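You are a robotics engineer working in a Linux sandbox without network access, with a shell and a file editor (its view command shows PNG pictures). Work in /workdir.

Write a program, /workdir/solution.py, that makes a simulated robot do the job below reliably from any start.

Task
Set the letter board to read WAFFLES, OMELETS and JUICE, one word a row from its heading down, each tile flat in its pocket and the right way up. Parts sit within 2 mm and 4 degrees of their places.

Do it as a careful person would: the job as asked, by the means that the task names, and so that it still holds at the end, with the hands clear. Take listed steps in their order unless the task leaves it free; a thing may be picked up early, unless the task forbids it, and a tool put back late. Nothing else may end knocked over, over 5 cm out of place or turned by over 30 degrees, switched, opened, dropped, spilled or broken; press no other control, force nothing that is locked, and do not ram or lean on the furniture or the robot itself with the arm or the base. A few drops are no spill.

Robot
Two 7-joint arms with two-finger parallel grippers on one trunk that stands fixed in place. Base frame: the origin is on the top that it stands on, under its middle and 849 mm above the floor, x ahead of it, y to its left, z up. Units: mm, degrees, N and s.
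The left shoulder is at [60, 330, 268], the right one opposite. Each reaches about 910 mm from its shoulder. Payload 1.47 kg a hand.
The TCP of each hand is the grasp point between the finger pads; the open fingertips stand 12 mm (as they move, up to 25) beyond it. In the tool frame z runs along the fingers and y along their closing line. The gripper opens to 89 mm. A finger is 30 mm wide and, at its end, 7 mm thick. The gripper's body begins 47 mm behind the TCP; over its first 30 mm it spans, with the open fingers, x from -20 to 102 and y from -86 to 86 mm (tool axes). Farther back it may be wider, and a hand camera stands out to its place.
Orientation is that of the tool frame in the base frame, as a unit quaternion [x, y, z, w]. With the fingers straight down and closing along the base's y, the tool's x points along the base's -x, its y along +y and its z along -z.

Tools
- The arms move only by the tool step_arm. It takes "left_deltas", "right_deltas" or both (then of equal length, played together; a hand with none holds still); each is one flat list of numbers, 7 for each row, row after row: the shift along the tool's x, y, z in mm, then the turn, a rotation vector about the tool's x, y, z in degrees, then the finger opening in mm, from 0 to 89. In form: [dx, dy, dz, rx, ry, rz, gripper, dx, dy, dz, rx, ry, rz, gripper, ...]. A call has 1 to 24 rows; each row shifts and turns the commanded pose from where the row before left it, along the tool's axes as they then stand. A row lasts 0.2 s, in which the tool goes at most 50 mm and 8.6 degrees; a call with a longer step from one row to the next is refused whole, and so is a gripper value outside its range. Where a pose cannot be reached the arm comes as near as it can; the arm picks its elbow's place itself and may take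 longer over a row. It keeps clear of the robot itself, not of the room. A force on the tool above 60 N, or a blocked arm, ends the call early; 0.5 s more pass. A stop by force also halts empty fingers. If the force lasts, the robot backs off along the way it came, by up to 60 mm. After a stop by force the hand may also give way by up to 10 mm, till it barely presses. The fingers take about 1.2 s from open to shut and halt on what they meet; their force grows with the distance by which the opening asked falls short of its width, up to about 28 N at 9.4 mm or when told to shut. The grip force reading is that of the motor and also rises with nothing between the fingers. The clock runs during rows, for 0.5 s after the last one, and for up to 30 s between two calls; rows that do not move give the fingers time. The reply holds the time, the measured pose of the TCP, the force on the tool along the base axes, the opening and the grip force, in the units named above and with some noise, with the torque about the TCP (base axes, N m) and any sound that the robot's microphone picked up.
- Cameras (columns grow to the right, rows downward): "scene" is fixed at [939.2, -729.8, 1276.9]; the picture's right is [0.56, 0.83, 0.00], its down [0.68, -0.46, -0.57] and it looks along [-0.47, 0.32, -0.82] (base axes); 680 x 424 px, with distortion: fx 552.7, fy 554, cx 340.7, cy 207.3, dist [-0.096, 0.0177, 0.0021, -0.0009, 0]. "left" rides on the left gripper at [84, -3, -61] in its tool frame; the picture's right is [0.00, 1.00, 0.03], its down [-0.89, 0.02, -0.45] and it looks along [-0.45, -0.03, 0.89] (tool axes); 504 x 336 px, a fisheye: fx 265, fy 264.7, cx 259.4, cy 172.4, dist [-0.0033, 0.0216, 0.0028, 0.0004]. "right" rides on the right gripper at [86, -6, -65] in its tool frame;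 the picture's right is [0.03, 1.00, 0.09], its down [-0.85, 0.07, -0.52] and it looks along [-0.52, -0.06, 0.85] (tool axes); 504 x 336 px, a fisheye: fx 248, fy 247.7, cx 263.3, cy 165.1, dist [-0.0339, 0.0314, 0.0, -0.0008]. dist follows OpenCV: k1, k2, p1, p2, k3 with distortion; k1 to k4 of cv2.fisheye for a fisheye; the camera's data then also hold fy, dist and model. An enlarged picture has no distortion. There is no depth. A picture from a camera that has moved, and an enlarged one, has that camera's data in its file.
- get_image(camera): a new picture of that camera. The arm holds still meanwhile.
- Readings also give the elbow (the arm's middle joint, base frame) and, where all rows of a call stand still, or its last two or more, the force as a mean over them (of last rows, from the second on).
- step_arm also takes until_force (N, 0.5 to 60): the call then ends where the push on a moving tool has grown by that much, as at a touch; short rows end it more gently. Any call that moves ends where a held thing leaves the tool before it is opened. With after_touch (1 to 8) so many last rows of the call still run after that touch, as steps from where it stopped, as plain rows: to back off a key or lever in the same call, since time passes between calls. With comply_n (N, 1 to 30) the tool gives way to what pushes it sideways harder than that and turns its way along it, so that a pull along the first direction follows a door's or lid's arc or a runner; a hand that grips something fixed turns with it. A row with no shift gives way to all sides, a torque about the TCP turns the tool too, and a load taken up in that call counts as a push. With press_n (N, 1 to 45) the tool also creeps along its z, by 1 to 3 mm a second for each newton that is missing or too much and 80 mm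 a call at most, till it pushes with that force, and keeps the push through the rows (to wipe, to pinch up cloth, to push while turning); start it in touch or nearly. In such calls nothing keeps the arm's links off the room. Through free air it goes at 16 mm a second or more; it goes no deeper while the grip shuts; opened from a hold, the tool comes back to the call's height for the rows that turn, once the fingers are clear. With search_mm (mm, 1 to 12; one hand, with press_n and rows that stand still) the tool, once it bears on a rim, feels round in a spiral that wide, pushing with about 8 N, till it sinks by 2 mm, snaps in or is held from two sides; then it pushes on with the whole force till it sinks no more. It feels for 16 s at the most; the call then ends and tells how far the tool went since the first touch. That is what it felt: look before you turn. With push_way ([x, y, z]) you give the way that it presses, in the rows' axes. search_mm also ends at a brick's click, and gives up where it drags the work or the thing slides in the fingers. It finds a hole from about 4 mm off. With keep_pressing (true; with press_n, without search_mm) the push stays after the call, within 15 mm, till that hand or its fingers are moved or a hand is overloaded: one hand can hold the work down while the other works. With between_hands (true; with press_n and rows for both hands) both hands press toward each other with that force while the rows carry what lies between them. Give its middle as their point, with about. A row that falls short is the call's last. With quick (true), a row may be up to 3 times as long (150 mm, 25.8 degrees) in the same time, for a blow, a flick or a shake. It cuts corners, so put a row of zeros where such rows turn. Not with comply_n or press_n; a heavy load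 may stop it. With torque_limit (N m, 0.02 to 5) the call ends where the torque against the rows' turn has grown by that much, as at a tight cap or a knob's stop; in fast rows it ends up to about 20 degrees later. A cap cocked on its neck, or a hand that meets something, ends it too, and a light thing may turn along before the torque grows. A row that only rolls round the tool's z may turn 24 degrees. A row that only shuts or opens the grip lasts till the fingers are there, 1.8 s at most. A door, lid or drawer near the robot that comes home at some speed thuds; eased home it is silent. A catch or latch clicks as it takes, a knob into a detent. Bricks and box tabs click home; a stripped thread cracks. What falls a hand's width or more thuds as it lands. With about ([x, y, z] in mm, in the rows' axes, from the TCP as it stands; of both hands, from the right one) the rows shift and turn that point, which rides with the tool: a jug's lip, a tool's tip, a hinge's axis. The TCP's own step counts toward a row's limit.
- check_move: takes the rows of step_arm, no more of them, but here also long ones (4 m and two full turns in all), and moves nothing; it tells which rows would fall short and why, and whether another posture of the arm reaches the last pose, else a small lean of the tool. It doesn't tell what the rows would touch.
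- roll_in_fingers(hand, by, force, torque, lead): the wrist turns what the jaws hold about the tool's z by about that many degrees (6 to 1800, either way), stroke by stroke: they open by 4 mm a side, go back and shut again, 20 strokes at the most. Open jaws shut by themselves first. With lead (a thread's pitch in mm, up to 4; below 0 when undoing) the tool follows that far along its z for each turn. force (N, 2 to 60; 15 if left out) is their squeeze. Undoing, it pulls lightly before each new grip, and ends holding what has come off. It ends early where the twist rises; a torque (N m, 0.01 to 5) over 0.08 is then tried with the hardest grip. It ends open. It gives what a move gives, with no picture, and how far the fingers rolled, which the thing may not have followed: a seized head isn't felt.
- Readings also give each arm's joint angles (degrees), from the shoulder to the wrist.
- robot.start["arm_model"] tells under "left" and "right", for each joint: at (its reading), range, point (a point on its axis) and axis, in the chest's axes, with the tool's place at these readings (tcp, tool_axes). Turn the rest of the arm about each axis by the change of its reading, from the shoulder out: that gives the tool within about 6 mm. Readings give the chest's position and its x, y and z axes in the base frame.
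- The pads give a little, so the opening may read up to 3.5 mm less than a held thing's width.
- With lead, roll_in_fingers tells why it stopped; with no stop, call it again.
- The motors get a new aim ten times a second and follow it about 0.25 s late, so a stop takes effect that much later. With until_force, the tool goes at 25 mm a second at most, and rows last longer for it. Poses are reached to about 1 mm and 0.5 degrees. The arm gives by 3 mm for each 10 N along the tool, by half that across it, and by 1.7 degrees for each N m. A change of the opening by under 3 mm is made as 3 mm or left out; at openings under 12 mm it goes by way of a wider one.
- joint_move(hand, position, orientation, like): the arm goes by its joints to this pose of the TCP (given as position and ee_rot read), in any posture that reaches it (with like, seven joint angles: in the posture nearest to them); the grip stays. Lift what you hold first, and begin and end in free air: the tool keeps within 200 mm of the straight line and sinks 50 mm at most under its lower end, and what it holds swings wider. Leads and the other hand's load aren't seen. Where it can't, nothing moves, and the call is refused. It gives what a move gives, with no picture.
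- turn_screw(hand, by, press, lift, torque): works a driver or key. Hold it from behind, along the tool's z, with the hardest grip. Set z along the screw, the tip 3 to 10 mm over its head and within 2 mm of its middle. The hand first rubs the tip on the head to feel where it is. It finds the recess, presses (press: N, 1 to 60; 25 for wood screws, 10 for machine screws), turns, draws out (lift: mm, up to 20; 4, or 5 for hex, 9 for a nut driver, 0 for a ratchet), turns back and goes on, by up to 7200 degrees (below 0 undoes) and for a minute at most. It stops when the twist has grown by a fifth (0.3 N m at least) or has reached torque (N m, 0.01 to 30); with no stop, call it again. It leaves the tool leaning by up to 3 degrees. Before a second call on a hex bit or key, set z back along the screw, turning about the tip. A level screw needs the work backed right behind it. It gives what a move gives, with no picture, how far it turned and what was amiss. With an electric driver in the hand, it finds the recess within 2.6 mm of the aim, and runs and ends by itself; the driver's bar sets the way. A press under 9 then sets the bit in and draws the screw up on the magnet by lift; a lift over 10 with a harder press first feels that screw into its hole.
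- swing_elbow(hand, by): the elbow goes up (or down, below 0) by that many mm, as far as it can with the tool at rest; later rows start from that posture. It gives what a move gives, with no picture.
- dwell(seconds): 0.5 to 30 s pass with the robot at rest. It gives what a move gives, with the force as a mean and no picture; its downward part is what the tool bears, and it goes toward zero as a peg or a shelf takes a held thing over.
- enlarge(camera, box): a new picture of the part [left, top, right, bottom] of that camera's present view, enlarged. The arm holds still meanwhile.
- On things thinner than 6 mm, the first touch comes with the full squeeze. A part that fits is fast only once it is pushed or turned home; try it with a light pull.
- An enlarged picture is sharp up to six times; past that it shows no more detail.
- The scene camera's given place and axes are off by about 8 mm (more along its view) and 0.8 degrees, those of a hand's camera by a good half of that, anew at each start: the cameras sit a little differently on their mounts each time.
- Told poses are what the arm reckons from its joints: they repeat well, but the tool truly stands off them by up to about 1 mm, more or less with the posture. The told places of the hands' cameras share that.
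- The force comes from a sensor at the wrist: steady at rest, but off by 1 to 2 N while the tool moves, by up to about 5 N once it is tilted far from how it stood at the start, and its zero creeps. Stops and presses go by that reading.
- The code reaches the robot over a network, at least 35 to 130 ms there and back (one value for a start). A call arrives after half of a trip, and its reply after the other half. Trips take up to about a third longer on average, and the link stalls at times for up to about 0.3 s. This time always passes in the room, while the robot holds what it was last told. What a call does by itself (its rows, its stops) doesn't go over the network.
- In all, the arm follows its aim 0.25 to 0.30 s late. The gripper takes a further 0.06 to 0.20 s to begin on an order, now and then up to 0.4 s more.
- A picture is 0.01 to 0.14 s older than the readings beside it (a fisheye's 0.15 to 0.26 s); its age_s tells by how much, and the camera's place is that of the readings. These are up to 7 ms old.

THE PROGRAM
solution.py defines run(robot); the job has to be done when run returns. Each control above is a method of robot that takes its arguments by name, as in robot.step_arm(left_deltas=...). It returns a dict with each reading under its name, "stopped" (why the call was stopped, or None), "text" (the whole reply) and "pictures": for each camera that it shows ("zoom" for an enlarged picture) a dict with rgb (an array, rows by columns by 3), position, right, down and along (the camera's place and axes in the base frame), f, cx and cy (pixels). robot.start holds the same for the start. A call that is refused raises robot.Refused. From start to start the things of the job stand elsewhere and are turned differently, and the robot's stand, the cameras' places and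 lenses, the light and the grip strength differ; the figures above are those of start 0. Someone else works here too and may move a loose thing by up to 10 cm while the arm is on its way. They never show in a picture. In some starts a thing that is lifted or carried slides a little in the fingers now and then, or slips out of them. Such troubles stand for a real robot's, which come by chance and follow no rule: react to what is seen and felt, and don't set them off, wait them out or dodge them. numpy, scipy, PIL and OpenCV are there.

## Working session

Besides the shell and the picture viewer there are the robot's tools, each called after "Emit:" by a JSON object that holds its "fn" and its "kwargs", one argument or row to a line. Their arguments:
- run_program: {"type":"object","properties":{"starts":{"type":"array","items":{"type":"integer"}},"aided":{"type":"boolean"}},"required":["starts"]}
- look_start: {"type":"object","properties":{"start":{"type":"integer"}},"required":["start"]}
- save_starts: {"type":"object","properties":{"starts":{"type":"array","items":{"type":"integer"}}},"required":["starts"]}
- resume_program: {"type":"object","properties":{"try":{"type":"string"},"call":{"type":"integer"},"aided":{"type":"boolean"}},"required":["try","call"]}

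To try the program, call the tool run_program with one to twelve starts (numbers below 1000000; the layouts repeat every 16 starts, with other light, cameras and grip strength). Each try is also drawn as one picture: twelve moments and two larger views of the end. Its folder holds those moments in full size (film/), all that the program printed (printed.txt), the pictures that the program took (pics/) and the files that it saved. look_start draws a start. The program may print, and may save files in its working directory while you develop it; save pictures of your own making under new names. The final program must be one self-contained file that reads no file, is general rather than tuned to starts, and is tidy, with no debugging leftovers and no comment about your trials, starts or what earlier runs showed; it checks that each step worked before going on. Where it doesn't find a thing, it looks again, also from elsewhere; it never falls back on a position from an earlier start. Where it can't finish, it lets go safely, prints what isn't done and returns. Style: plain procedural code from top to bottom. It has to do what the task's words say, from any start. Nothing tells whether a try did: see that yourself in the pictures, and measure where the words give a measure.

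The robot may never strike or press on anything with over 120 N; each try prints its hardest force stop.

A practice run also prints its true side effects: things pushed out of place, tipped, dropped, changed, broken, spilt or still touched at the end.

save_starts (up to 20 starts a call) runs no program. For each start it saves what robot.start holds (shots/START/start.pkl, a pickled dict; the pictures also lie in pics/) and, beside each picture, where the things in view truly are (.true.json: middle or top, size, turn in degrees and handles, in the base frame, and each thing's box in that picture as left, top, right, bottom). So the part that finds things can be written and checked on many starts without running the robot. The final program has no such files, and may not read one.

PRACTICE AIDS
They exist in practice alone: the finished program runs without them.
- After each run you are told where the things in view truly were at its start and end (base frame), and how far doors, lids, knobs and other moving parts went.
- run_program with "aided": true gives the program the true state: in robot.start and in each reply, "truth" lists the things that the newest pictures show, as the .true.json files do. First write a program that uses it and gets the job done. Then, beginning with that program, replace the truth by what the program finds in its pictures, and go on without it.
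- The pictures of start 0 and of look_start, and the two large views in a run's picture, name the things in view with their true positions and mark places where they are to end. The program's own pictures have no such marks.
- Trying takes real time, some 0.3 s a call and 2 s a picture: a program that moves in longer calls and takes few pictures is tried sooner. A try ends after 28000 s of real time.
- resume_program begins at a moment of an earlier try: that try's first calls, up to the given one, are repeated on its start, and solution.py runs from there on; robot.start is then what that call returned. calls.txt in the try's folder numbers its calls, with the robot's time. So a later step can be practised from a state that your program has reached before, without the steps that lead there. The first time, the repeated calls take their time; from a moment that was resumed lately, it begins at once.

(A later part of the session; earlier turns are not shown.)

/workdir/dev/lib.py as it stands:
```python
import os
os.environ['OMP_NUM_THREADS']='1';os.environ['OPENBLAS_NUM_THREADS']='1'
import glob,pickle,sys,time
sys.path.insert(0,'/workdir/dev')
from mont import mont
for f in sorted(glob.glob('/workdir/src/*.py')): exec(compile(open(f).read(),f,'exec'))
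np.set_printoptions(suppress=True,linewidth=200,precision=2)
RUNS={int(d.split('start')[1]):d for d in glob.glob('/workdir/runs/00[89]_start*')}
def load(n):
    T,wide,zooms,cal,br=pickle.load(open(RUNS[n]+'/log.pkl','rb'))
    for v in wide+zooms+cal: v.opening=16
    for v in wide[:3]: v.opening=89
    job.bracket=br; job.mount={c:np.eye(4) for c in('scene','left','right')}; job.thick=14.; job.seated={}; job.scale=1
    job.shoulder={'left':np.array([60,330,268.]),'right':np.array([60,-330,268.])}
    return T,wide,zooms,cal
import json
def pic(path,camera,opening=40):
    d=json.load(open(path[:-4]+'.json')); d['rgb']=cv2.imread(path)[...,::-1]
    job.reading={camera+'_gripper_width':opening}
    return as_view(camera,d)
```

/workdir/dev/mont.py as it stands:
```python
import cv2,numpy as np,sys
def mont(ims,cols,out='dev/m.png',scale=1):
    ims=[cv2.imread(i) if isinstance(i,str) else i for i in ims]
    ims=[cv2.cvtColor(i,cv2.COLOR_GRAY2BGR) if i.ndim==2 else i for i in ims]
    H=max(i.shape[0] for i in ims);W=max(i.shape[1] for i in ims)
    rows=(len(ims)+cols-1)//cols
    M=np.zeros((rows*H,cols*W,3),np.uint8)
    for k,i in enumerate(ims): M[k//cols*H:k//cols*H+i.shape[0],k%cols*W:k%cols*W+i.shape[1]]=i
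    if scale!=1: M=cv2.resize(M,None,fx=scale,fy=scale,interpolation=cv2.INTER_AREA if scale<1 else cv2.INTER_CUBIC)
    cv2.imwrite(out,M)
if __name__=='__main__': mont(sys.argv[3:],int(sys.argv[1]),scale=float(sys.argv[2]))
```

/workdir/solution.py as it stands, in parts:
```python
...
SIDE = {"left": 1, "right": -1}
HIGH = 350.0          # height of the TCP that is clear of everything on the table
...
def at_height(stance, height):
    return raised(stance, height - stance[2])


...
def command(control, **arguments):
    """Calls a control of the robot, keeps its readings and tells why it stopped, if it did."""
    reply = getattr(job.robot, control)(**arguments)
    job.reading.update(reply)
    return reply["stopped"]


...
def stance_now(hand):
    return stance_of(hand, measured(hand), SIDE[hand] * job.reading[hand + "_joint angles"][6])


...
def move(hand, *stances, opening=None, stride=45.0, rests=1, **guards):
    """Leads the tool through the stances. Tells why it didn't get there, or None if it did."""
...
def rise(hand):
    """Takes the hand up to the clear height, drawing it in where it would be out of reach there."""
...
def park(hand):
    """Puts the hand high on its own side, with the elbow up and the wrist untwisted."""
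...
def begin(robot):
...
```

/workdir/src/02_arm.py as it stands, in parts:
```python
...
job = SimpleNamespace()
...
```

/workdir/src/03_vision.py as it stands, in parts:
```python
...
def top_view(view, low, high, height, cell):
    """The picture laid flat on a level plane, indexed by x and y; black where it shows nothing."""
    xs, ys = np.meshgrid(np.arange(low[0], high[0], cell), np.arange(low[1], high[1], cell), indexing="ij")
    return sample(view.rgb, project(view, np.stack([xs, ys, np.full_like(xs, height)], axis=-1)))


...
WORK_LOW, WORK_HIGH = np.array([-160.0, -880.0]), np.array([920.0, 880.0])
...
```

Emit:
{"fn": "run_program", "kwargs": {
  "starts": [19,10],
  "aided": true
}}

```text
start 19: the program ran to its end; ended at 233 s after 149 calls; force stops 0; side effects: none; picture: runs/013_start19/film.png
truly, at the start (base frame, mm): letter board middle [399.0, 1.0, 6.0], turned 90.0 degrees; letter tile middle [526.0, -408.0, 4.0], turned 83.0 degrees; letter tile middle [422.0, 348.0, 4.0], turned -146.0 degrees; letter tile middle [683.0, -245.0, 4.0], turned 83.0 degrees; letter tile middle [354.0, 433.0, 4.0], turned 11.0 degrees; letter tile middle [294.0, 304.0, 4.0], turned -64.0 degrees; letter tile middle [386.0, -211.0, 4.0], turned 93.0 degrees; letter tile middle [402.0, 227.0, 4.0], turned -54.0 degrees; letter tile middle [384.0, -387.0, 4.0], turned -144.0 degrees; letter tile middle [269.0, -266.0, 4.0], turned -78.0 degrees; letter tile middle [622.0, 320.0, 4.0], turned 142.0 degrees; letter tile middle [555.0, -280.0, 4.0], turned -79.0 degrees; letter tile middle [220.0, 198.0, 4.0], turned 53.0 degrees; letter tile middle [401.0, -299.0, 4.0], turned 8.0 degrees; letter tile middle [465.0, -232.0, 4.0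], turned -27.0 degrees; letter tile middle [535.0, 313.0, 4.0], turned 46.0 degrees
truly, at the end (base frame, mm): letter board middle [398.0, -2.0, 6.0], turned 90.0 degrees; letter tile middle [353.0, -137.0, 17.0], turned 90.0 degrees; letter tile middle [422.0, 348.0, 4.0], turned -146.0 degrees; letter tile middle [683.0, -245.0, 4.0], turned 83.0 degrees; letter tile middle [354.0, 433.0, 4.0], turned 11.0 degrees; letter tile middle [294.0, 304.0, 4.0], turned -64.0 degrees; letter tile middle [354.0, 87.0, 17.0], turned 90.0 degrees; letter tile middle [402.0, 227.0, 4.0], turned -54.0 degrees; letter tile middle [414.0, -137.0, 17.0], turned -90.0 degrees; letter tile middle [413.0, -91.0, 17.0], turned 90.0 degrees; letter tile middle [622.0, 320.0, 4.0], turned 142.0 degrees; letter tile middle [414.0, -2.0, 17.0], turned 90.0 degrees; letter tile middle [414.0, 43.0, 17.0], turned 90.0 degrees; letter tile middle [401.0, -299.0, 4.0], turned 8.0 degrees; letter tile middle [465.0, -232.0, 4.0], turned -27.0 degrees; letter tile middle [535.0, 313.0, 4.0], turned 46.0 degrees
  1.34] [-0.07 -0.09  0.23] board 0.81 349 [-0.91 -2.8   0.49] -0.25619936826450385 0.050912573782047055
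   16 [-0.31  0.14 15.46  0.13  0.21  0.37]
   12 [ 0.99 -0.26 11.56  0.13 -0.27 -0.12]
   9 [-0.51 -0.36  8.76  0.13  0.13 -0.2 ]
   8 [ 0.49  0.64  7.76  0.13  0.21 -0.12]
held 0.9495395327280552 [ 0.64 -0.09  1.  ] [-0.19 -0.06  0.21] board 0.83 360 [ 0.1 -3.1  0.6] -0.2871467365467879 0.03358265522659737
insert (1.5, 1.5) stopped in row 4 (right hand): the force on the tool changed by as much as was asked; the commanded pose now lies on the row's line, as far along as the tool got [-2.33  2.51  6.51  0.14  0.16 -0.3 ] [-0.3 -0.5  0.6] [0.09, 0.0, -0.01]
time: 206.1
left_position: [387.7, 559.6, 409.9]
left_ee_rot: [0.954, 0.301, 0.0, 0.002]
left_ft_force: [-0.1, -0.1, 0.2]
left_mean force: [-0.26, -0.08, 0.3]
left_ft_torque: [0.01, -0.03, 0.0]
left_gripper_width: 88.8
left_grip_force: 0.0
left_joint angles: [-36.3, -13.1, 1.0, 100.7, 0.4, 92.3, -0.3]
left_elbow: [48.1, 320.1, 565.0]
right_position: [413.9, -2.3, 40.3]
right_ee_rot: [0.709, 0.705,
search stopped in row 4 (right hand): it sank and bears again, or is held from two sides; the commanded pose is now the measured one [-1.33  0.81  0.51  0.14 -0.08 -0.22] [-0.1 -0.7  0.8] 206.1
open [ 0.1 -0.6 -0.4] [-1.33  0.81  0.51  0.14 -0.08 -0.22]
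seated 0.9889149601505238 [0.54 0.41 0.61] [-0.04 -0.17  0.05] board 0.8841059602649006 [-0.84  0.2   0.04] 216.19439244270325
--- 11 E 0.9859350967781301 [ 1.26 -0.4   1.77] 0.0858292631110083
None width 40.7 40.66210320862367 24.6 [ 0.  -0.5 -0.1] [ 0.44  0.5   0.54 -0.19 -0.31  0.15]
held 0.9468537730525319 [-0.56 -0.02  0.82] [-0.16 -0.31  0.11] board 0.83 347 [-0.78 -2.78  0.59] -0.2961054108783401 0.006447484002385235
   16 [ 0.21  0.5  15.84  0.21 -0.01 -0.  ]
   12 [-0.09 -0.8  11.74  0.21 -0.01 -0.  ]
   9 [ 0.11  0.4   8.44 -0.28 -0.01 -0.  ]
   8 [ 0.01  0.4   7.44  0.21  0.07 -0.08]
held 0.9488465497145473 [-0.39 -0.32  0.88] [-0.2  -0.28  0.13] board 0.8 323 [-0.45 -2.8   0.48] -0.293108735524072 0.04415269373319017
insert (0, 0) stopped in row 8 (right hand): the force on the tool changed by as much as was asked; the commanded pose now lies on the row's line, as far along as the tool got [ 0.27  0.79  0.52  0.22  0.06 -0.16] [-0.3 -0.6  0. ] [0.06, -0.01, 0.01]
open [ 0.1 -0.3 -0.7] [-0.33  0.49  0.72  0.22  0.06 -0.16]
seated 0.988054844230185 [0.28 0.48 0.61] [-0.11 -0.03  0.02] board 0.8272058823529411 [-0.25 -0.08 -0.01] 238.43347573280334

start 10: the program ran to its end; ended at 300 s after 152 calls; force stops 0; side effects: none; picture: runs/013_start10/film.png
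truly, at the start (base frame, mm): letter board middle [315.0, 397.0, 5.0], turned -78.0 degrees; letter tile middle [213.0, 662.0, 4.0], turned -170.0 degrees; letter tile middle [123.0, 444.0, 4.0], turned -150.0 degrees; letter tile middle [548.0, 242.0, 4.0], turned -58.0 degrees; letter tile middle [111.0, 564.0, 4.0], turned -26.0 degrees; letter tile middle [344.0, 160.0, 4.0], turned 90.0 degrees; letter tile middle [286.0, 601.0, 4.0], turned -55.0 degrees; letter tile middle [48.0, 591.0, 4.0], turned -54.0 degrees; letter tile middle [108.0, 244.0, 4.0], turned -155.0 degrees; letter tile middle [366.0, 599.0, 4.0], turned 0.0 degrees; letter tile middle [114.0, 682.0, 4.0], turned -152.0 degrees; letter tile middle [504.0, 318.0, 4.0], turned -44.0 degrees; letter tile middle [417.0, 196.0, 4.0], turned -70.0 degrees; letter tile middle [231.0, 109.0, 4.0], turned -75.0 degrees; letter tile middle [173.0, 596.0, 4.0], turned -58.0 degrees; letter tile middle [289.0, 665.0, 4.0], turned 166.0 degrees
truly, at the end (base frame, mm): letter board middle [286.0, 389.0, 5.0], turned -78.0 degrees; letter tile middle [334.0, 515.0, 17.0], turned -78.0 degrees; letter tile middle [123.0, 444.0, 4.0], turned -150.0 degrees; letter tile middle [352.0, 443.0, 17.0], turned -79.0 degrees; letter tile middle [360.0, 404.0, 17.0], turned -78.0 degrees; letter tile middle [366.0, 369.0, 17.0], turned -78.0 degrees; letter tile middle [375.0, 331.0, 17.0], turned -77.0 degrees; letter tile middle [382.0, 287.0, 17.0], turned -79.0 degrees; letter tile middle [108.0, 244.0, 4.0], turned -155.0 degrees; letter tile middle [366.0, 599.0, 4.0], turned 0.0 degrees; letter tile middle [114.0, 682.0, 4.0], turned -152.0 degrees; letter tile middle [504.0, 318.0, 4.0], turned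 -44.0 degrees; letter tile middle [417.0, 196.0, 4.0], turned -70.0 degrees; letter tile middle [231.0, 109.0, 4.0], turned -75.0 degrees; letter tile middle [173.0, 596.0, 4.0], turned -58.0 degrees; letter tile middle [289.0, 665.0, 4.0], turned 166.0 degrees
0.28 285 [ 3.67 -1.11  0.28] -0.35423994419031146 0.21068897442444065
insert (1.5, 1.5) stopped in row 4 (left hand): the force on the tool changed by as much as was asked; the commanded pose now lies on the row's line, as far along as the tool got [ 2.18 -1.22  5.03  0.21  0.15 -0.07] [ 0.1 -0.1  0.2] [0.03, 0.03, 0.0]
time: 252.4
left_position: [374.7, 331.4, 38.1]
left_ee_rot: [0.624, 0.781, 0.001, -0.001]
left_ft_force: [-0.6, 0.0, 6.6]
left_mean force: [-0.7, 0.02, 5.73]
left_ft_torque: [-0.01, 0.03, -0.03]
left_gripper_width: 34.8
left_grip_force: 25.2
left_joint angles: [-55.3, -9.0, 58.9, 160.2, 18.0, 25.6, 89.8]
left_elbow: [86.1, 289.1, 562.0]
right_position: [387.7, -559.3, 410.1]
right_ee_rot: [0.954,
search None [ 1.48  2.08  4.33  0.79  0.23 -0.16] [-0.6  0.   6.6] 252.4
open [ 0.7 -0.3 -0.1] [ 1.48  1.98  4.23  0.79  0.23 -0.16]
seated 0.9886410159133153 [-2.12  1.12  5.43] [-0.22  0.19  0.68] board 0.3076923076923077 [ 0.88  0.11 -0.1 ] 293.83908772468567
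--- 6 S 0.9903306249755905 [0.15 0.86 0.73] 0.1445842785701112
None width 34.8 34.99486630737791 25.6 [ 0.2 -0.1  0.2] [ 0.75  0.54 -0.06  0.08 -0.05 -0.15]
held 0.9697527783701106 [-0.19  0.09  0.57] [0.05 0.03 0.07] board 0.3 206 [ 3.93 -1.01  0.01] -0.4264644963774913 0.18514306622944082
   16 [ 0.2   0.29 15.92 -0.16  0.19  0.14]
   12 [ 0.1  -0.71 11.52 -0.16  0.19  0.14]
   9 [ 0.1   1.09  8.62  0.25 -0.43 -0.37]
   8 [-0.2  -0.71  8.32 -0.23  0.19  0.14]
held 0.9687019802488047 [-0.1   0.02  1.01] [0.1  0.13 0.1 ] board 0.3 212 [ 4.22 -1.41  0.26] -0.4579673184247781 0.21736814164560836
insert (0, 0) stopped in row 5 (left hand): the force on the tool changed by as much as was asked; the commanded pose now lies on the row's line, as far along as the tool got [-0.06 -0.64  5.31 -0.17  0.24 -0.14] [ 0.  -0.4  0.4] [0.09, -0.04, 0.0]
time: 291.1
left_position: [382.4, 287.4, 38.8]
left_ee_rot: [0.638, 0.77, -0.002, 0.001]
left_ft_force: [1.0, -0.2, 4.8]
left_mean force: [-0.16, -0.17, 5.72]
left_ft_torque: [0.02, 0.08, -0.01]
left_gripper_width: 34.8
left_grip_force: 25.2
left_joint angles: [40.5, -4.1, -34.1, 158.5, -4.9, 25.0, 111.5]
left_elbow: [96.0, 338.0, 563.0]
right_position: [387.7, -559.3, 410.1]
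right_ee_rot: [0.954
search None [ 0.34 -3.74  4.91 -1.15 -0.01 -0.19] [ 1.  -0.2  4.8] 291.1
open [ 0.4 -0.3 -0.1] [ 0.24 -3.84  4.91 -1.15  0.   -0.03]
seated 0.9884007396350536 [ 3.71 -0.7   5.69] [ 0.27  0.11 -1.3 ] board 0.33783783783783783 [ 0.2   0.47 -0.46] 343.6443796157837
```

```bash
cd /workdir; for r in 19 10; do grep -v "^left_\|^right_\|^time" runs/013_start$r/printed.txt | sed 's/stopped in row.*tool got/STOP/; s/stopped in row.*measured one/SANK/' | sed -E 's/([0-9]\.[0-9]{2})[0-9]+/\1/g'; done
```

```text
[346.0, 236.0, 20.0] [-4.0, 16.0] [33.0, 41.0, 16.0] [-4.0, 12.0]
feel [ 476.24 -133.54   13.36] True [ 0.1 -0.5  0.3] 14.72 15.9
panel 14.72 13.36 6
[ 1.7  -1.38 -1.87] 1.01
feel [561.55   0.7   -0.52] True [ 0.4 -0.4  0.1] -4.37 15.9
thick 16.71
feel [ 526.   -408.     12.34] True [ 0.5 -0.4 -0.1] 11.91 8.1
feel [415.17   0.61  14.73] True [ 0.3 -0.6  0.6] 8.61 8.1
--- 0 W 0.98 [ 1.53 -0.54  0.43] 0.09
None width 40.7 40.66 24.4 [ 0.2 -0.3  0. ] [-0.13  0.34  0.24 -0.   -0.09  0.08]
held 0.94 [ 0.07 -0.14  0.12] [-0.   -0.34 -0.12] board 0.89 233 [0.07 0.22 0.12] -0.03 0.02
   16 [ 0.32  0.07 16.01  0.04  0.28 -0.09]
   12 [ 0.22 -0.33 11.71  0.04 -0.2  -0.09]
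   9 [-0.98  0.07  9.31  0.04 -0.2  -0.09]
   8 [ 0.42 -0.03  8.51 -0.44  0.28  0.4 ]
held 0.94 [ 0.33 -0.22  0.04] [ 0.02 -0.34 -0.11] board 0.87 244 [-0.09  0.38 -0.07] -0.00 0.03
insert (0, 0) STOP [ 0.56 -0.04  0.53 -0.46  0.3   0.41] [ 0.2 -0.4  0.2] [0.03, 0.0, 0.0]
open [ 0.4 -0.4 -0.2] [ 0.56  0.06  0.53 -0.46  0.3   0.41]
seated 0.98 [-0.02 -0.35  0.7 ] [ 0.01 -0.07 -0.35] board 0.97 [ 0.18 -0.42  0.28] 73.96
--- 5 E 0.98 [-0.2   0.4   1.08] 0.01
None width 40.7 40.66 24.7 [ 0.  -0.4 -0.2] [ 0.4   0.4   0.74  0.15 -0.25 -0.24]
held 0.95 [-0.02  0.09  0.24] [ 0.24 -0.27  0.13] board 0.82 445 [-0.17  0.59  0.14] -0.02 0.06
   16 [-0.09  0.98 16.51  0.12 -0.33  0.05]
   12 [-0.09 -0.42 11.91  0.12  0.08 -0.03]
   9 [-0.29 -0.22  9.01  0.12  0.08 -0.03]
   8 [-0.19 -0.42  8.01 -0.37  0.16  0.05]
held 0.95 [-0.01 -0.15 -0.04] [ 0.15 -0.25  0.21] board 0.83 470 [-0.12  0.57 -0.09] -0.00 0.06
insert (0, 0) STOP [ 0.67 -0.3   0.27 -0.3   0.14 -0.06] [-0.1 -0.3  0.5] [0.03, 0.0, 0.0]
open [ 0.1 -0.4  0. ] [ 0.67 -0.3   0.27 -0.3   0.14 -0.06]
seated 0.98 [ 0.02 -0.5   0.56] [ 0.03 -0.15 -0.38] board 0.86 [ 0.02 -0.18  0.14] 96.30
--- 7 O 0.99 [0.29 0.04 0.78] 0.06
None width 40.7 40.66 25.7 [ 0.2 -0.5  0. ] [ 0.71  0.56  1.14  0.02 -0.07 -0.22]
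held 0.97 [ 0.8  -0.11 -0.94] [  -0.75    0.19 -179.45] board 0.86 356 [ 0.42 -0.08  0.51] 0.00 0.04
   16 [ 0.49  0.74 16.57 -0.37 -0.04  0.06]
   12 [ 0.39 -0.06 11.97  0.12 -0.04  0.06]
   9 [-0.51 -0.06  9.67  0.12 -0.04  0.06]
   8 [ 0.49  0.04  8.47  0.12 -0.04  0.06]
held 0.96 [ 0.68  0.51 -0.56] [ -0.24   0.61 179.22] board 0.88 282 [0.32 0.35 0.49] 0.01 0.13
insert (1.0, 0) STOP [ 1.18  0.87  4.97 -1.23 -0.54  0.64] [-0.1 -0.5  0.3] [0.05, 0.04, -0.01]
search None [-0.62 -3.13  0.37 -0.66 -0.22  0.65] [-8.8 -0.4  6.1] 146.4
open [ 0.1 -0.6 -0.6] [-0.72 -3.23  0.37 -0.66 -0.22  0.65]
seated 0.99 [ 0.22 -0.44  0.53] [   0.19    0.   -179.6 ] board 0.95 [-1.56 -3.52 -0.01] 149.54
--- 8 M 0.98 [ 0.35 -0.48  1.02] 0.06
None width 40.7 40.66 25.4 [ 0.1 -0.7  0.1] [ 1.55 -0.12 -0.96 -0.24  0.07 -0.09]
held 0.94 [-0.25 -0.25  2.1 ] [0.04 0.15 0.21] board 0.87 343 [-1.29 -2.79  0.58] -0.25 0.08
   16 [-0.15  0.12 15.53  0.11 -0.1   0.37]
   12 [ 0.15 -0.28 11.13  0.03 -0.09 -0.12]
   9 [ 0.05 -0.28  7.73  0.03 -0.09 -0.12]
   8 [ 0.15  0.82  7.83  0.03 -0.09 -0.12]
held 0.94 [-0.32  0.09  2.17] [-0.01  0.09  0.2 ] board 0.86 338 [-1.39 -3.05  0.61] -0.24 0.07
insert (0, 1.0) STOP [-0.62  0.78  0.67  0.08  0.06 -0.24] [ 1.4 -0.7  0.7] [0.07, 0.07, 0.03]
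open [ 0.  -0.6  0. ] [-1.52  0.78  0.67  0.08  0.06 -0.24]
seated 0.98 [0.68 0.48 0.52] [-0.08 -0.11  0.02] board 0.93 [ 0.1   0.05 -0.01] 178.33
--- 10 L 0.99 [0.51 0.3  1.37] 0.06
None width 40.7 40.66 25.6 [0.6 0.3 1.7] [-0.01  0.2   0.04 -0.1  -0.16  0.02]
held 0.94 [ 0.78 -0.15  1.34] [-0.07 -0.09  0.23] board 0.81 349 [-0.91 -2.8   0.49] -0.25 0.05
   16 [-0.31  0.14 15.46  0.13  0.21  0.37]
   12 [ 0.99 -0.26 11.56  0.13 -0.27 -0.12]
   9 [-0.51 -0.36  8.76  0.13  0.13 -0.2 ]
   8 [ 0.49  0.64  7.76  0.13  0.21 -0.12]
held 0.94 [ 0.64 -0.09  1.  ] [-0.19 -0.06  0.21] board 0.83 360 [ 0.1 -3.1  0.6] -0.28 0.03
insert (1.5, 1.5) STOP [-2.33  2.51  6.51  0.14  0.16 -0.3 ] [-0.3 -0.5  0.6] [0.09, 0.0, -0.01]
search SANK [-1.33  0.81  0.51  0.14 -0.08 -0.22] [-0.1 -0.7  0.8] 206.1
open [ 0.1 -0.6 -0.4] [-1.33  0.81  0.51  0.14 -0.08 -0.22]
seated 0.98 [0.54 0.41 0.61] [-0.04 -0.17  0.05] board 0.88 [-0.84  0.2   0.04] 216.19
--- 11 E 0.98 [ 1.26 -0.4   1.77] 0.08
None width 40.7 40.66 24.6 [ 0.  -0.5 -0.1] [ 0.44  0.5   0.54 -0.19 -0.31  0.15]
held 0.94 [-0.56 -0.02  0.82] [-0.16 -0.31  0.11] board 0.83 347 [-0.78 -2.78  0.59] -0.29 0.00
   16 [ 0.21  0.5  15.84  0.21 -0.01 -0.  ]
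   12 [-0.09 -0.8  11.74  0.21 -0.01 -0.  ]
   9 [ 0.11  0.4   8.44 -0.28 -0.01 -0.  ]
   8 [ 0.01  0.4   7.44  0.21  0.07 -0.08]
held 0.94 [-0.39 -0.32  0.88] [-0.2  -0.28  0.13] board 0.8 323 [-0.45 -2.8   0.48] -0.29 0.04
insert (0, 0) STOP [ 0.27  0.79  0.52  0.22  0.06 -0.16] [-0.3 -0.6  0. ] [0.06, -0.01, 0.01]
open [ 0.1 -0.3 -0.7] [-0.33  0.49  0.72  0.22  0.06 -0.16]
seated 0.98 [0.28 0.48 0.61] [-0.11 -0.03  0.02] board 0.82 [-0.25 -0.08 -0.01] 238.43
[297.0, 203.0, 15.0] [-2.0, 12.0] [28.0, 35.0, 12.0] [-2.0, 10.0]
feel [225.57 495.54   9.86] True [0.2 0.  0.2] 11.83 15.6
panel 11.83 9.85 6
[-0.49  1.29 -2.08] 0.87
feel [452.04 427.19  -1.29] True [0.3 0.4 0.6] -1.66 15.6
thick 11.81
feel [213.   662.    10.15] True [-0.5 -0.2  1. ] 10.22 7.2
feel [301.67 394.06  11.83] True [ 0.2 -0.4  0.3] 11.92 7.2
--- 0 W 0.98 [ 1.06 -0.1   0.74] 0.08
None width 34.8 34.99 23.9 [0.1 0.  0.5] [-0.06 -0.8  -0.06 -0.18  0.36  0.2 ]
held 0.95 [0.37 0.07 0.43] [-0.09 -0.39 -0.44] board 0.24 430 [ 5.3  -0.99 -0.54] -0.18 0.37
   16 [ 0.19  0.24 15.33 -0.08 -0.18 -0.08]
   12 [-0.11  0.04 12.23  0.08  0.32  0.03]
   9 [ 0.09  0.04  8.73 -0.08 -0.18 -0.08]
   8 [-1.01  0.34  7.63 -0.08 -0.18 -0.08]
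held 0.95 [0.61 0.14 0.91] [-0.07 -0.23 -0.36] board 0.23 450 [ 6.2  -0.96  0.74] -0.41 0.75
insert (0, 0) STOP [-0.53  0.55  5.03  0.23  0.52  0.43] [ 0.2 -0.6  0.6] [0.1, 0.03, 0.0]
search None [ 0.27 -2.25  4.73 -0.67  0.83  0.23] [0.6 0.1 5.7] 89.9
open [ 0.3  0.  -0.2] [ 0.07 -2.35  4.63 -0.67  0.68  0.41]
seated 0.98 [ 3.09 -1.3   2.1 ] [-1.15  0.57 -0.31] board 0.21 [0.31 1.43 2.83] 90.33
--- 2 F 0.98 [ 0.1  -0.32  0.76] 0.09
None width 34.8 34.99 25.1 [0.1 0.  0.5] [ 0.9   0.82 -1.56  0.08 -0.1  -0.06]
held 0.96 [ 0.99 -0.33  2.36] [ 0.03 -0.17 -0.11] board 0.22 413 [ 4.   -1.43  0.12] -0.41 0.20
   16 [-0.38 -0.18 15.69  0.06  0.16  0.27]
   12 [-0.48  0.02 11.59  0.06  0.2  -0.14]
   9 [ 1.02  0.02  8.49  0.05 -0.28 -0.09]
   8 [-0.28  0.12  7.39  0.05 -0.28 -0.09]
held 0.96 [ 1.03 -0.07  2.68] [-0.03 -0.16 -0.1 ] board 0.21 439 [ 4.03 -1.1   0.12] -0.41 0.16
insert (0, 0) STOP [ 0.76 -0.2   5.71  0.08 -0.33 -0.14] [ 0.  -0.1  0.5] [-0.01, -0.02, -0.01]
search None [ 3.46  0.3   5.41 -0.98  0.01 -0.01] [-0.6  0.9  6.4] 129.4
open [-0.3 -0.3 -0.4] [ 3.36  0.3   5.31 -0.98  0.01 -0.01]
seated 0.98 [0.21 3.17 5.59] [ 0.24 -0.2  -1.22] board 0.20 [ 0.15 -0.08 -0.18] 139.80
--- 3 F 0.99 [-0.31 -0.15  0.57] 0.05
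None width 34.8 34.99 25.1 [ 0.1 -0.2 -0.1] [-0.89 -0.85 -0.96  0.28  0.25 -0.06]
held 0.96 [ 0.04 -0.19  1.41] [-0.04 -0.18 -0.1 ] board 0.21 441 [ 3.96 -1.12  0.29] -0.42 0.17
   16 [-0.43 -0.27 16.18 -0.01  0.22  0.33]
   12 [-0.33 -0.07 12.08  0.08  0.08 -0.23]
   9 [ 0.67  0.13  9.78  0.08 -0.47 -0.09]
   8 [-0.63 -0.07  8.38  0.08  0.08 -0.23]
held 0.96 [-0.18  0.01  1.72] [-0.11 -0.11 -0.14] board 0.23 466 [ 5.13 -0.29  0.29] 0.16 0.52
insert (1.0, 0) STOP [-1.14 -1.86  5.28 -0.64  0.21  0.2 ] [0.3 0.  0. ] [0.0, 0.04, -0.01]
search None [ 2.06 -0.56  4.88 -0.39  0.3   0.27] [-0.3  0.8  5.2] 171.2
open [-0.1  0.1  0. ] [ 1.96 -0.46  4.88 -0.55  0.39  0.34]
seated 0.99 [1.59 0.88 2.37] [-0.57 -0.65  0.02] board 0.22 [1.09 1.32 2.83] 189.49
--- 4 L 0.99 [-0.59 -0.48  0.64] 0.02
None width 34.8 34.99 24.8 [-0.5 -0.4  0.2] [-1.71 -0.72 -0.86 -0.03  0.32 -0.16]
held 0.97 [ 0.74  0.07 -0.14] [ 0.   -0.15  0.04] board 0.27 354 [ 4.08 -0.94  0.28] -0.37 0.17
   16 [-0.23 -0.01 15.84  0.17 -0.07 -0.02]
   12 [ 0.27  0.39 12.24 -0.31 -0.09 -0.18]
   9 [-0.03 -0.81  9.04  0.17 -0.07 -0.02]
   8 [-0.13  0.59  7.84  0.17 -0.09 -0.18]
held 0.97 [0.97 0.18 0.04] [-0.   -0.06  0.08] board 0.25 384 [ 4.11 -1.13  0.04] -0.47 0.18
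insert (0, 1.0) STOP [ 0.8   0.38  5.26  0.31 -0.07  0.03] [-0.1 -0.2  0.5] [0.03, -0.01, 0.0]
search None [1.1  2.68 4.96 0.15 0.11 0.17] [-0.9 -0.1  3.9] 216.1
open [-0.2 -0.2 -0.5] [ 1.    2.58  4.96 -0.11  0.11  0.17]
seated 0.99 [-1.45  0.87  4.44] [-1.19 -0.22 -1.33] board 0.25 [0.25 0.73 0.7 ] 246.16
--- 5 E 0.99 [-0.46  0.84  1.78] 0.13
None width 34.8 34.99 25.6 [-0.1  0.2  0.1] [-0.24 -0.64 -0.46  0.27  0.15  0.21]
held 0.96 [ 0.16 -0.19  1.22] [ 0.28 -0.12  0.11] board 0.3 265 [ 4.02 -1.09  0.1 ] -0.37 0.19
   16 [-0.6   0.31 15.58 -0.25  0.05  0.01]
   12 [ 0.4  -0.19 11.58 -0.25  0.05  0.01]
   9 [-0.2   0.71  9.48  0.23 -0.04 -0.06]
   8 [ 0.2  -0.09  8.58  0.23 -0.04 -0.06]
held 0.96 [ 0.23 -0.08  1.16] [ 0.28 -0.1   0.1 ] board 0.28 285 [ 3.67 -1.11  0.28] -0.35 0.21
insert (1.5, 1.5) STOP [ 2.18 -1.22  5.03  0.21  0.15 -0.07] [ 0.1 -0.1  0.2] [0.03, 0.03, 0.0]
search None [ 1.48  2.08  4.33  0.79  0.23 -0.16] [-0.6  0.   6.6] 252.4
open [ 0.7 -0.3 -0.1] [ 1.48  1.98  4.23  0.79  0.23 -0.16]
seated 0.98 [-2.12  1.12  5.43] [-0.22  0.19  0.68] board 0.30 [ 0.88  0.11 -0.1 ] 293.83
--- 6 S 0.99 [0.15 0.86 0.73] 0.14
None width 34.8 34.99 25.6 [ 0.2 -0.1  0.2] [ 0.75  0.54 -0.06  0.08 -0.05 -0.15]
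held 0.96 [-0.19  0.09  0.57] [0.05 0.03 0.07] board 0.3 206 [ 3.93 -1.01  0.01] -0.42 0.18
   16 [ 0.2   0.29 15.92 -0.16  0.19  0.14]
   12 [ 0.1  -0.71 11.52 -0.16  0.19  0.14]
   9 [ 0.1   1.09  8.62  0.25 -0.43 -0.37]
   8 [-0.2  -0.71  8.32 -0.23  0.19  0.14]
held 0.96 [-0.1   0.02  1.01] [0.1  0.13 0.1 ] board 0.3 212 [ 4.22 -1.41  0.26] -0.45 0.21
insert (0, 0) STOP [-0.06 -0.64  5.31 -0.17  0.24 -0.14] [ 0.  -0.4  0.4] [0.09, -0.04, 0.0]
search None [ 0.34 -3.74  4.91 -1.15 -0.01 -0.19] [ 1.  -0.2  4.8] 291.1
open [ 0.4 -0.3 -0.1] [ 0.24 -3.84  4.91 -1.15  0.   -0.03]
seated 0.98 [ 3.71 -0.7   5.69] [ 0.27  0.11 -1.3 ] board 0.33 [ 0.2   0.47 -0.46] 343.64
```

```bash
cd /workdir; ls runs/013_start10/film; sed -n 1,32p runs/013_start10/calls.txt | tr '\n' ';'; python dev/mont.py 3 0.8 $(ls runs/013_start10/film/* | head -4) shots/3/pics/000_scene.png shots/19/pics/000_scene.png; cp dev/m.png dev/m1.png; cd dev; cat > t3.py <<'EOF'
from lib import *
n=int(sys.argv[1]); T,wide,zooms,cal=load(n); job.board,job.scale,job.mount,tiles=pickle.load(open(f'state{n}.pkl','rb'))
mont([top_view(v,WORK_LOW,WORK_HIGH,T[0]['foot_top_z'][0],4)[...,::-1] for v in wide],4,'m.png')
EOF
python t3.py 7
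```

```text
00_0s.png
01_16s.png
02_34s.png
03_48s.png
04_68s.png
05_96s.png
06_129s.png
07_145s.png
08_182s.png
09_216s.png
10_269s.png
11_300s.png
1 1.0 s step_arm;2 2.0 s step_arm;3 4.7 s joint_move;4 8.0 s joint_move;5 9.7 s step_arm;6 11.3 s step_arm;7 11.3 s enlarge;8 16.0 s step_arm;9 16.0 s enlarge;10 17.9 s step_arm;11 18.0 s enlarge;12 21.9 s step_arm;13 21.9 s enlarge;14 25.9 s step_arm;15 25.9 s enlarge;16 27.8 s step_arm;17 27.9 s enlarge;18 30.8 s step_arm;19 33.7 s step_arm;20 34.7 s step_arm;21 37.1 s step_arm;22 40.3 s step_arm;23 41.5 s step_arm;24 45.0 s step_arm;25 48.1 s step_arm;26 49.3 s step_arm;27 51.9 s step_arm;28 54.8 s step_arm;29 56.0 s step_arm;30 59.0 s step_arm;31 59.0 s enlarge;32 60.0 s step_arm;
```

View /workdir/dev/m1.png

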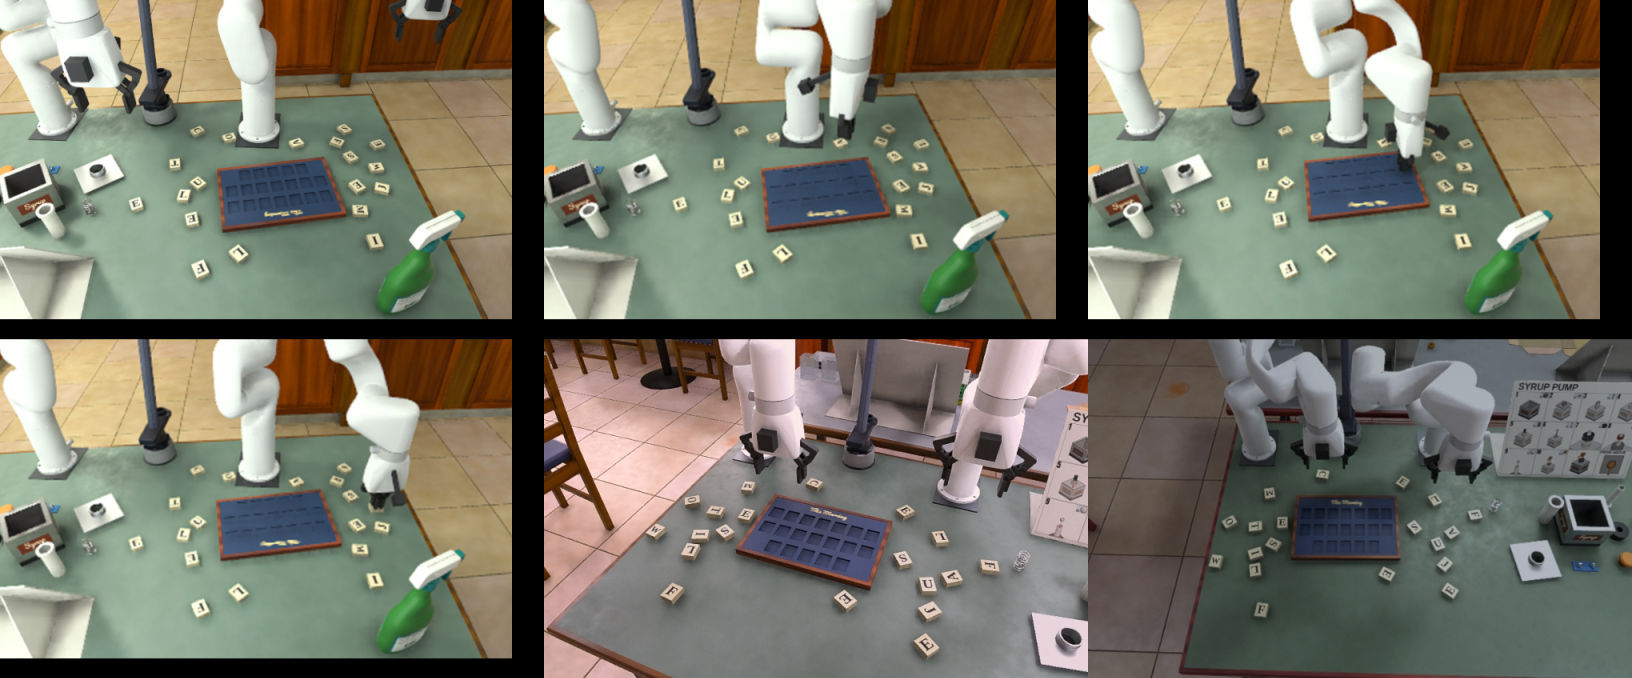

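View /workdir/dev/m.png

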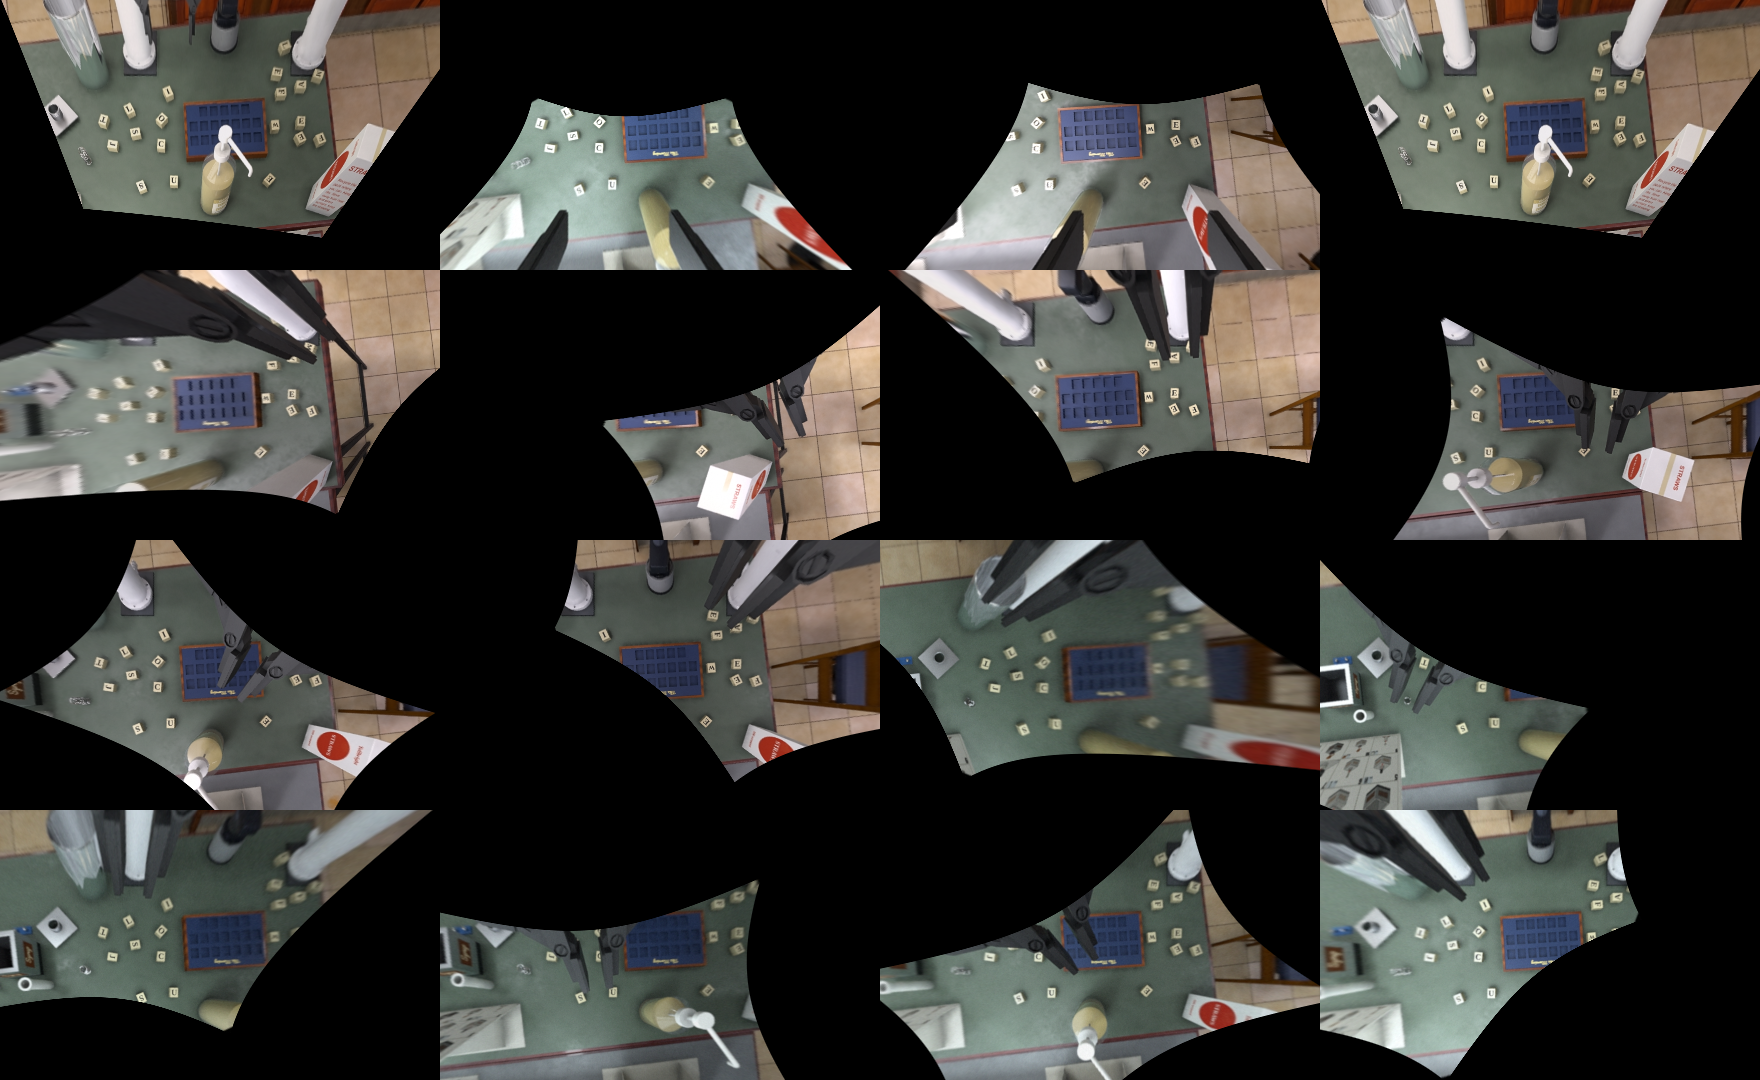

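```bash
cd /workdir && cat > dev/exp3.py <<'EOF'


import pickle
def run(robot):
    begin(robot); hand='right'
    for h in SIDE: rise(h)
    for h in sorted(SIDE,key=lambda h:-SIDE[h]*job.aim[h][1]): park(h)
    s=np.array([400,0,100,90,0,0.]); move(hand,at_height(s,HIGH),s); L=[]
    for d,n in [((0,0,.3,0,0,0),30),((0,0,-.3,0,0,0),15),((.15,0,0,0,0,0),25),((-.15,0,0,0,0,0),25),((0,.15,0,0,0,0),20),((0,-.15,0,0,0,0),20),((0,0,0,0,0,.08),16),((0,0,0,0,0,-.08),16),((0,0,0,.08,0,0),14),((0,0,0,-.08,0,0),14)]:
        for k in range(n):
            command('step_arm',right_deltas=[*d,89]); L.append([*d,*(stance_now(hand)-s),*job.reading['right_joint angles']])
    pickle.dump(np.array(L),open('log.pkl','wb'))
EOF
cat src/0[0-3]*.py dev/exp3.py > solution.py
```

```text
(no output)
```

Emit:
{"fn": "run_program", "kwargs": {
  "starts": [19],
  "aided": true
}}

```text
start 19: the program ran to its end; ended at 172 s after 200 calls; force stops 0; side effects: none; picture: runs/014_start19/film.png
truly, at the start (base frame, mm): letter board middle [399.0, 1.0, 6.0], turned 90.0 degrees; letter tile middle [526.0, -408.0, 4.0], turned 83.0 degrees; letter tile middle [422.0, 348.0, 4.0], turned -146.0 degrees; letter tile middle [683.0, -245.0, 4.0], turned 83.0 degrees; letter tile middle [354.0, 433.0, 4.0], turned 11.0 degrees; letter tile middle [294.0, 304.0, 4.0], turned -64.0 degrees; letter tile middle [386.0, -211.0, 4.0], turned 93.0 degrees; letter tile middle [402.0, 227.0, 4.0], turned -54.0 degrees; letter tile middle [384.0, -387.0, 4.0], turned -144.0 degrees; letter tile middle [269.0, -266.0, 4.0], turned -78.0 degrees; letter tile middle [622.0, 320.0, 4.0], turned 142.0 degrees; letter tile middle [555.0, -280.0, 4.0], turned -79.0 degrees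; letter tile middle [220.0, 198.0, 4.0], turned 53.0 degrees; letter tile middle [401.0, -299.0, 4.0], turned 8.0 degrees; letter tile middle [465.0, -232.0, 4.0], turned -27.0 degrees; letter tile middle [535.0, 313.0, 4.0], turned 46.0 degrees
truly, at the end (base frame, mm): letter board middle [399.0, 1.0, 6.0], turned 90.0 degrees; letter tile middle [526.0, -408.0, 4.0], turned 83.0 degrees; letter tile middle [422.0, 348.0, 4.0], turned -146.0 degrees; letter tile middle [683.0, -245.0, 4.0], turned 83.0 degrees; letter tile middle [354.0, 433.0, 4.0], turned 11.0 degrees; letter tile middle [294.0, 304.0, 4.0], turned -64.0 degrees; letter tile middle [386.0, -211.0, 4.0], turned 93.0 degrees; letter tile middle [402.0, 227.0, 4.0], turned -54.0 degrees; letter tile middle [384.0, -387.0, 4.0], turned -144.0 degrees; letter tile middle [269.0, -266.0, 4.0], turned -78.0 degrees; letter tile middle [622.0, 320.0, 4.0], turned 142.0 degrees; letter tile middle [555.0, -280.0, 4.0], turned -79.0 degrees; letter tile middle [220.0, 198.0, 4.0], turned 53.0 degrees; letter tile middle [401.0, -299.0, 4.0], turned 8.0 degrees; letter tile middle [465.0, -232.0, 4.0], turned -27.0 degrees; letter tile middle [535.0, 313.0, 4.0], turned 46.0 degrees
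```

```bash
cd /workdir && python - <<'EOF'
import pickle,numpy as np,cv2,glob
L=pickle.load(open(sorted(glob.glob('runs/*_start19/log.pkl'))[-1],'rb'))
C=np.cumsum(L[:,:6],0); cmd=np.c_[C[:,1],C[:,0],-C[:,2],-C[:,5],0*C[:,0],C[:,3]]
im=np.full((13*110,1400,3),255,np.uint8)
for k in range(13):
    y=L[:,6+k]; ys=[y]+([cmd[:,k]] if k<6 else []); lo=min(map(min,ys));hi=max(map(max,ys))
    for v,c in zip(ys,[(0,0,200),(0,150,0)]): cv2.polylines(im,[np.c_[np.arange(len(v))*7,k*110+105-(v-lo)/(hi-lo+1e-9)*100].astype(np.int32)],False,c,1)
    cv2.putText(im,f"{(list('xyzhpr')+['J%d'%j for j in range(1,8)])[k]} {hi-lo:.2f}",(1300,k*110+20),0,.5,(0,0,0))
cv2.imwrite('dev/m.png',im)
EOF
```

```text
(no output)
```

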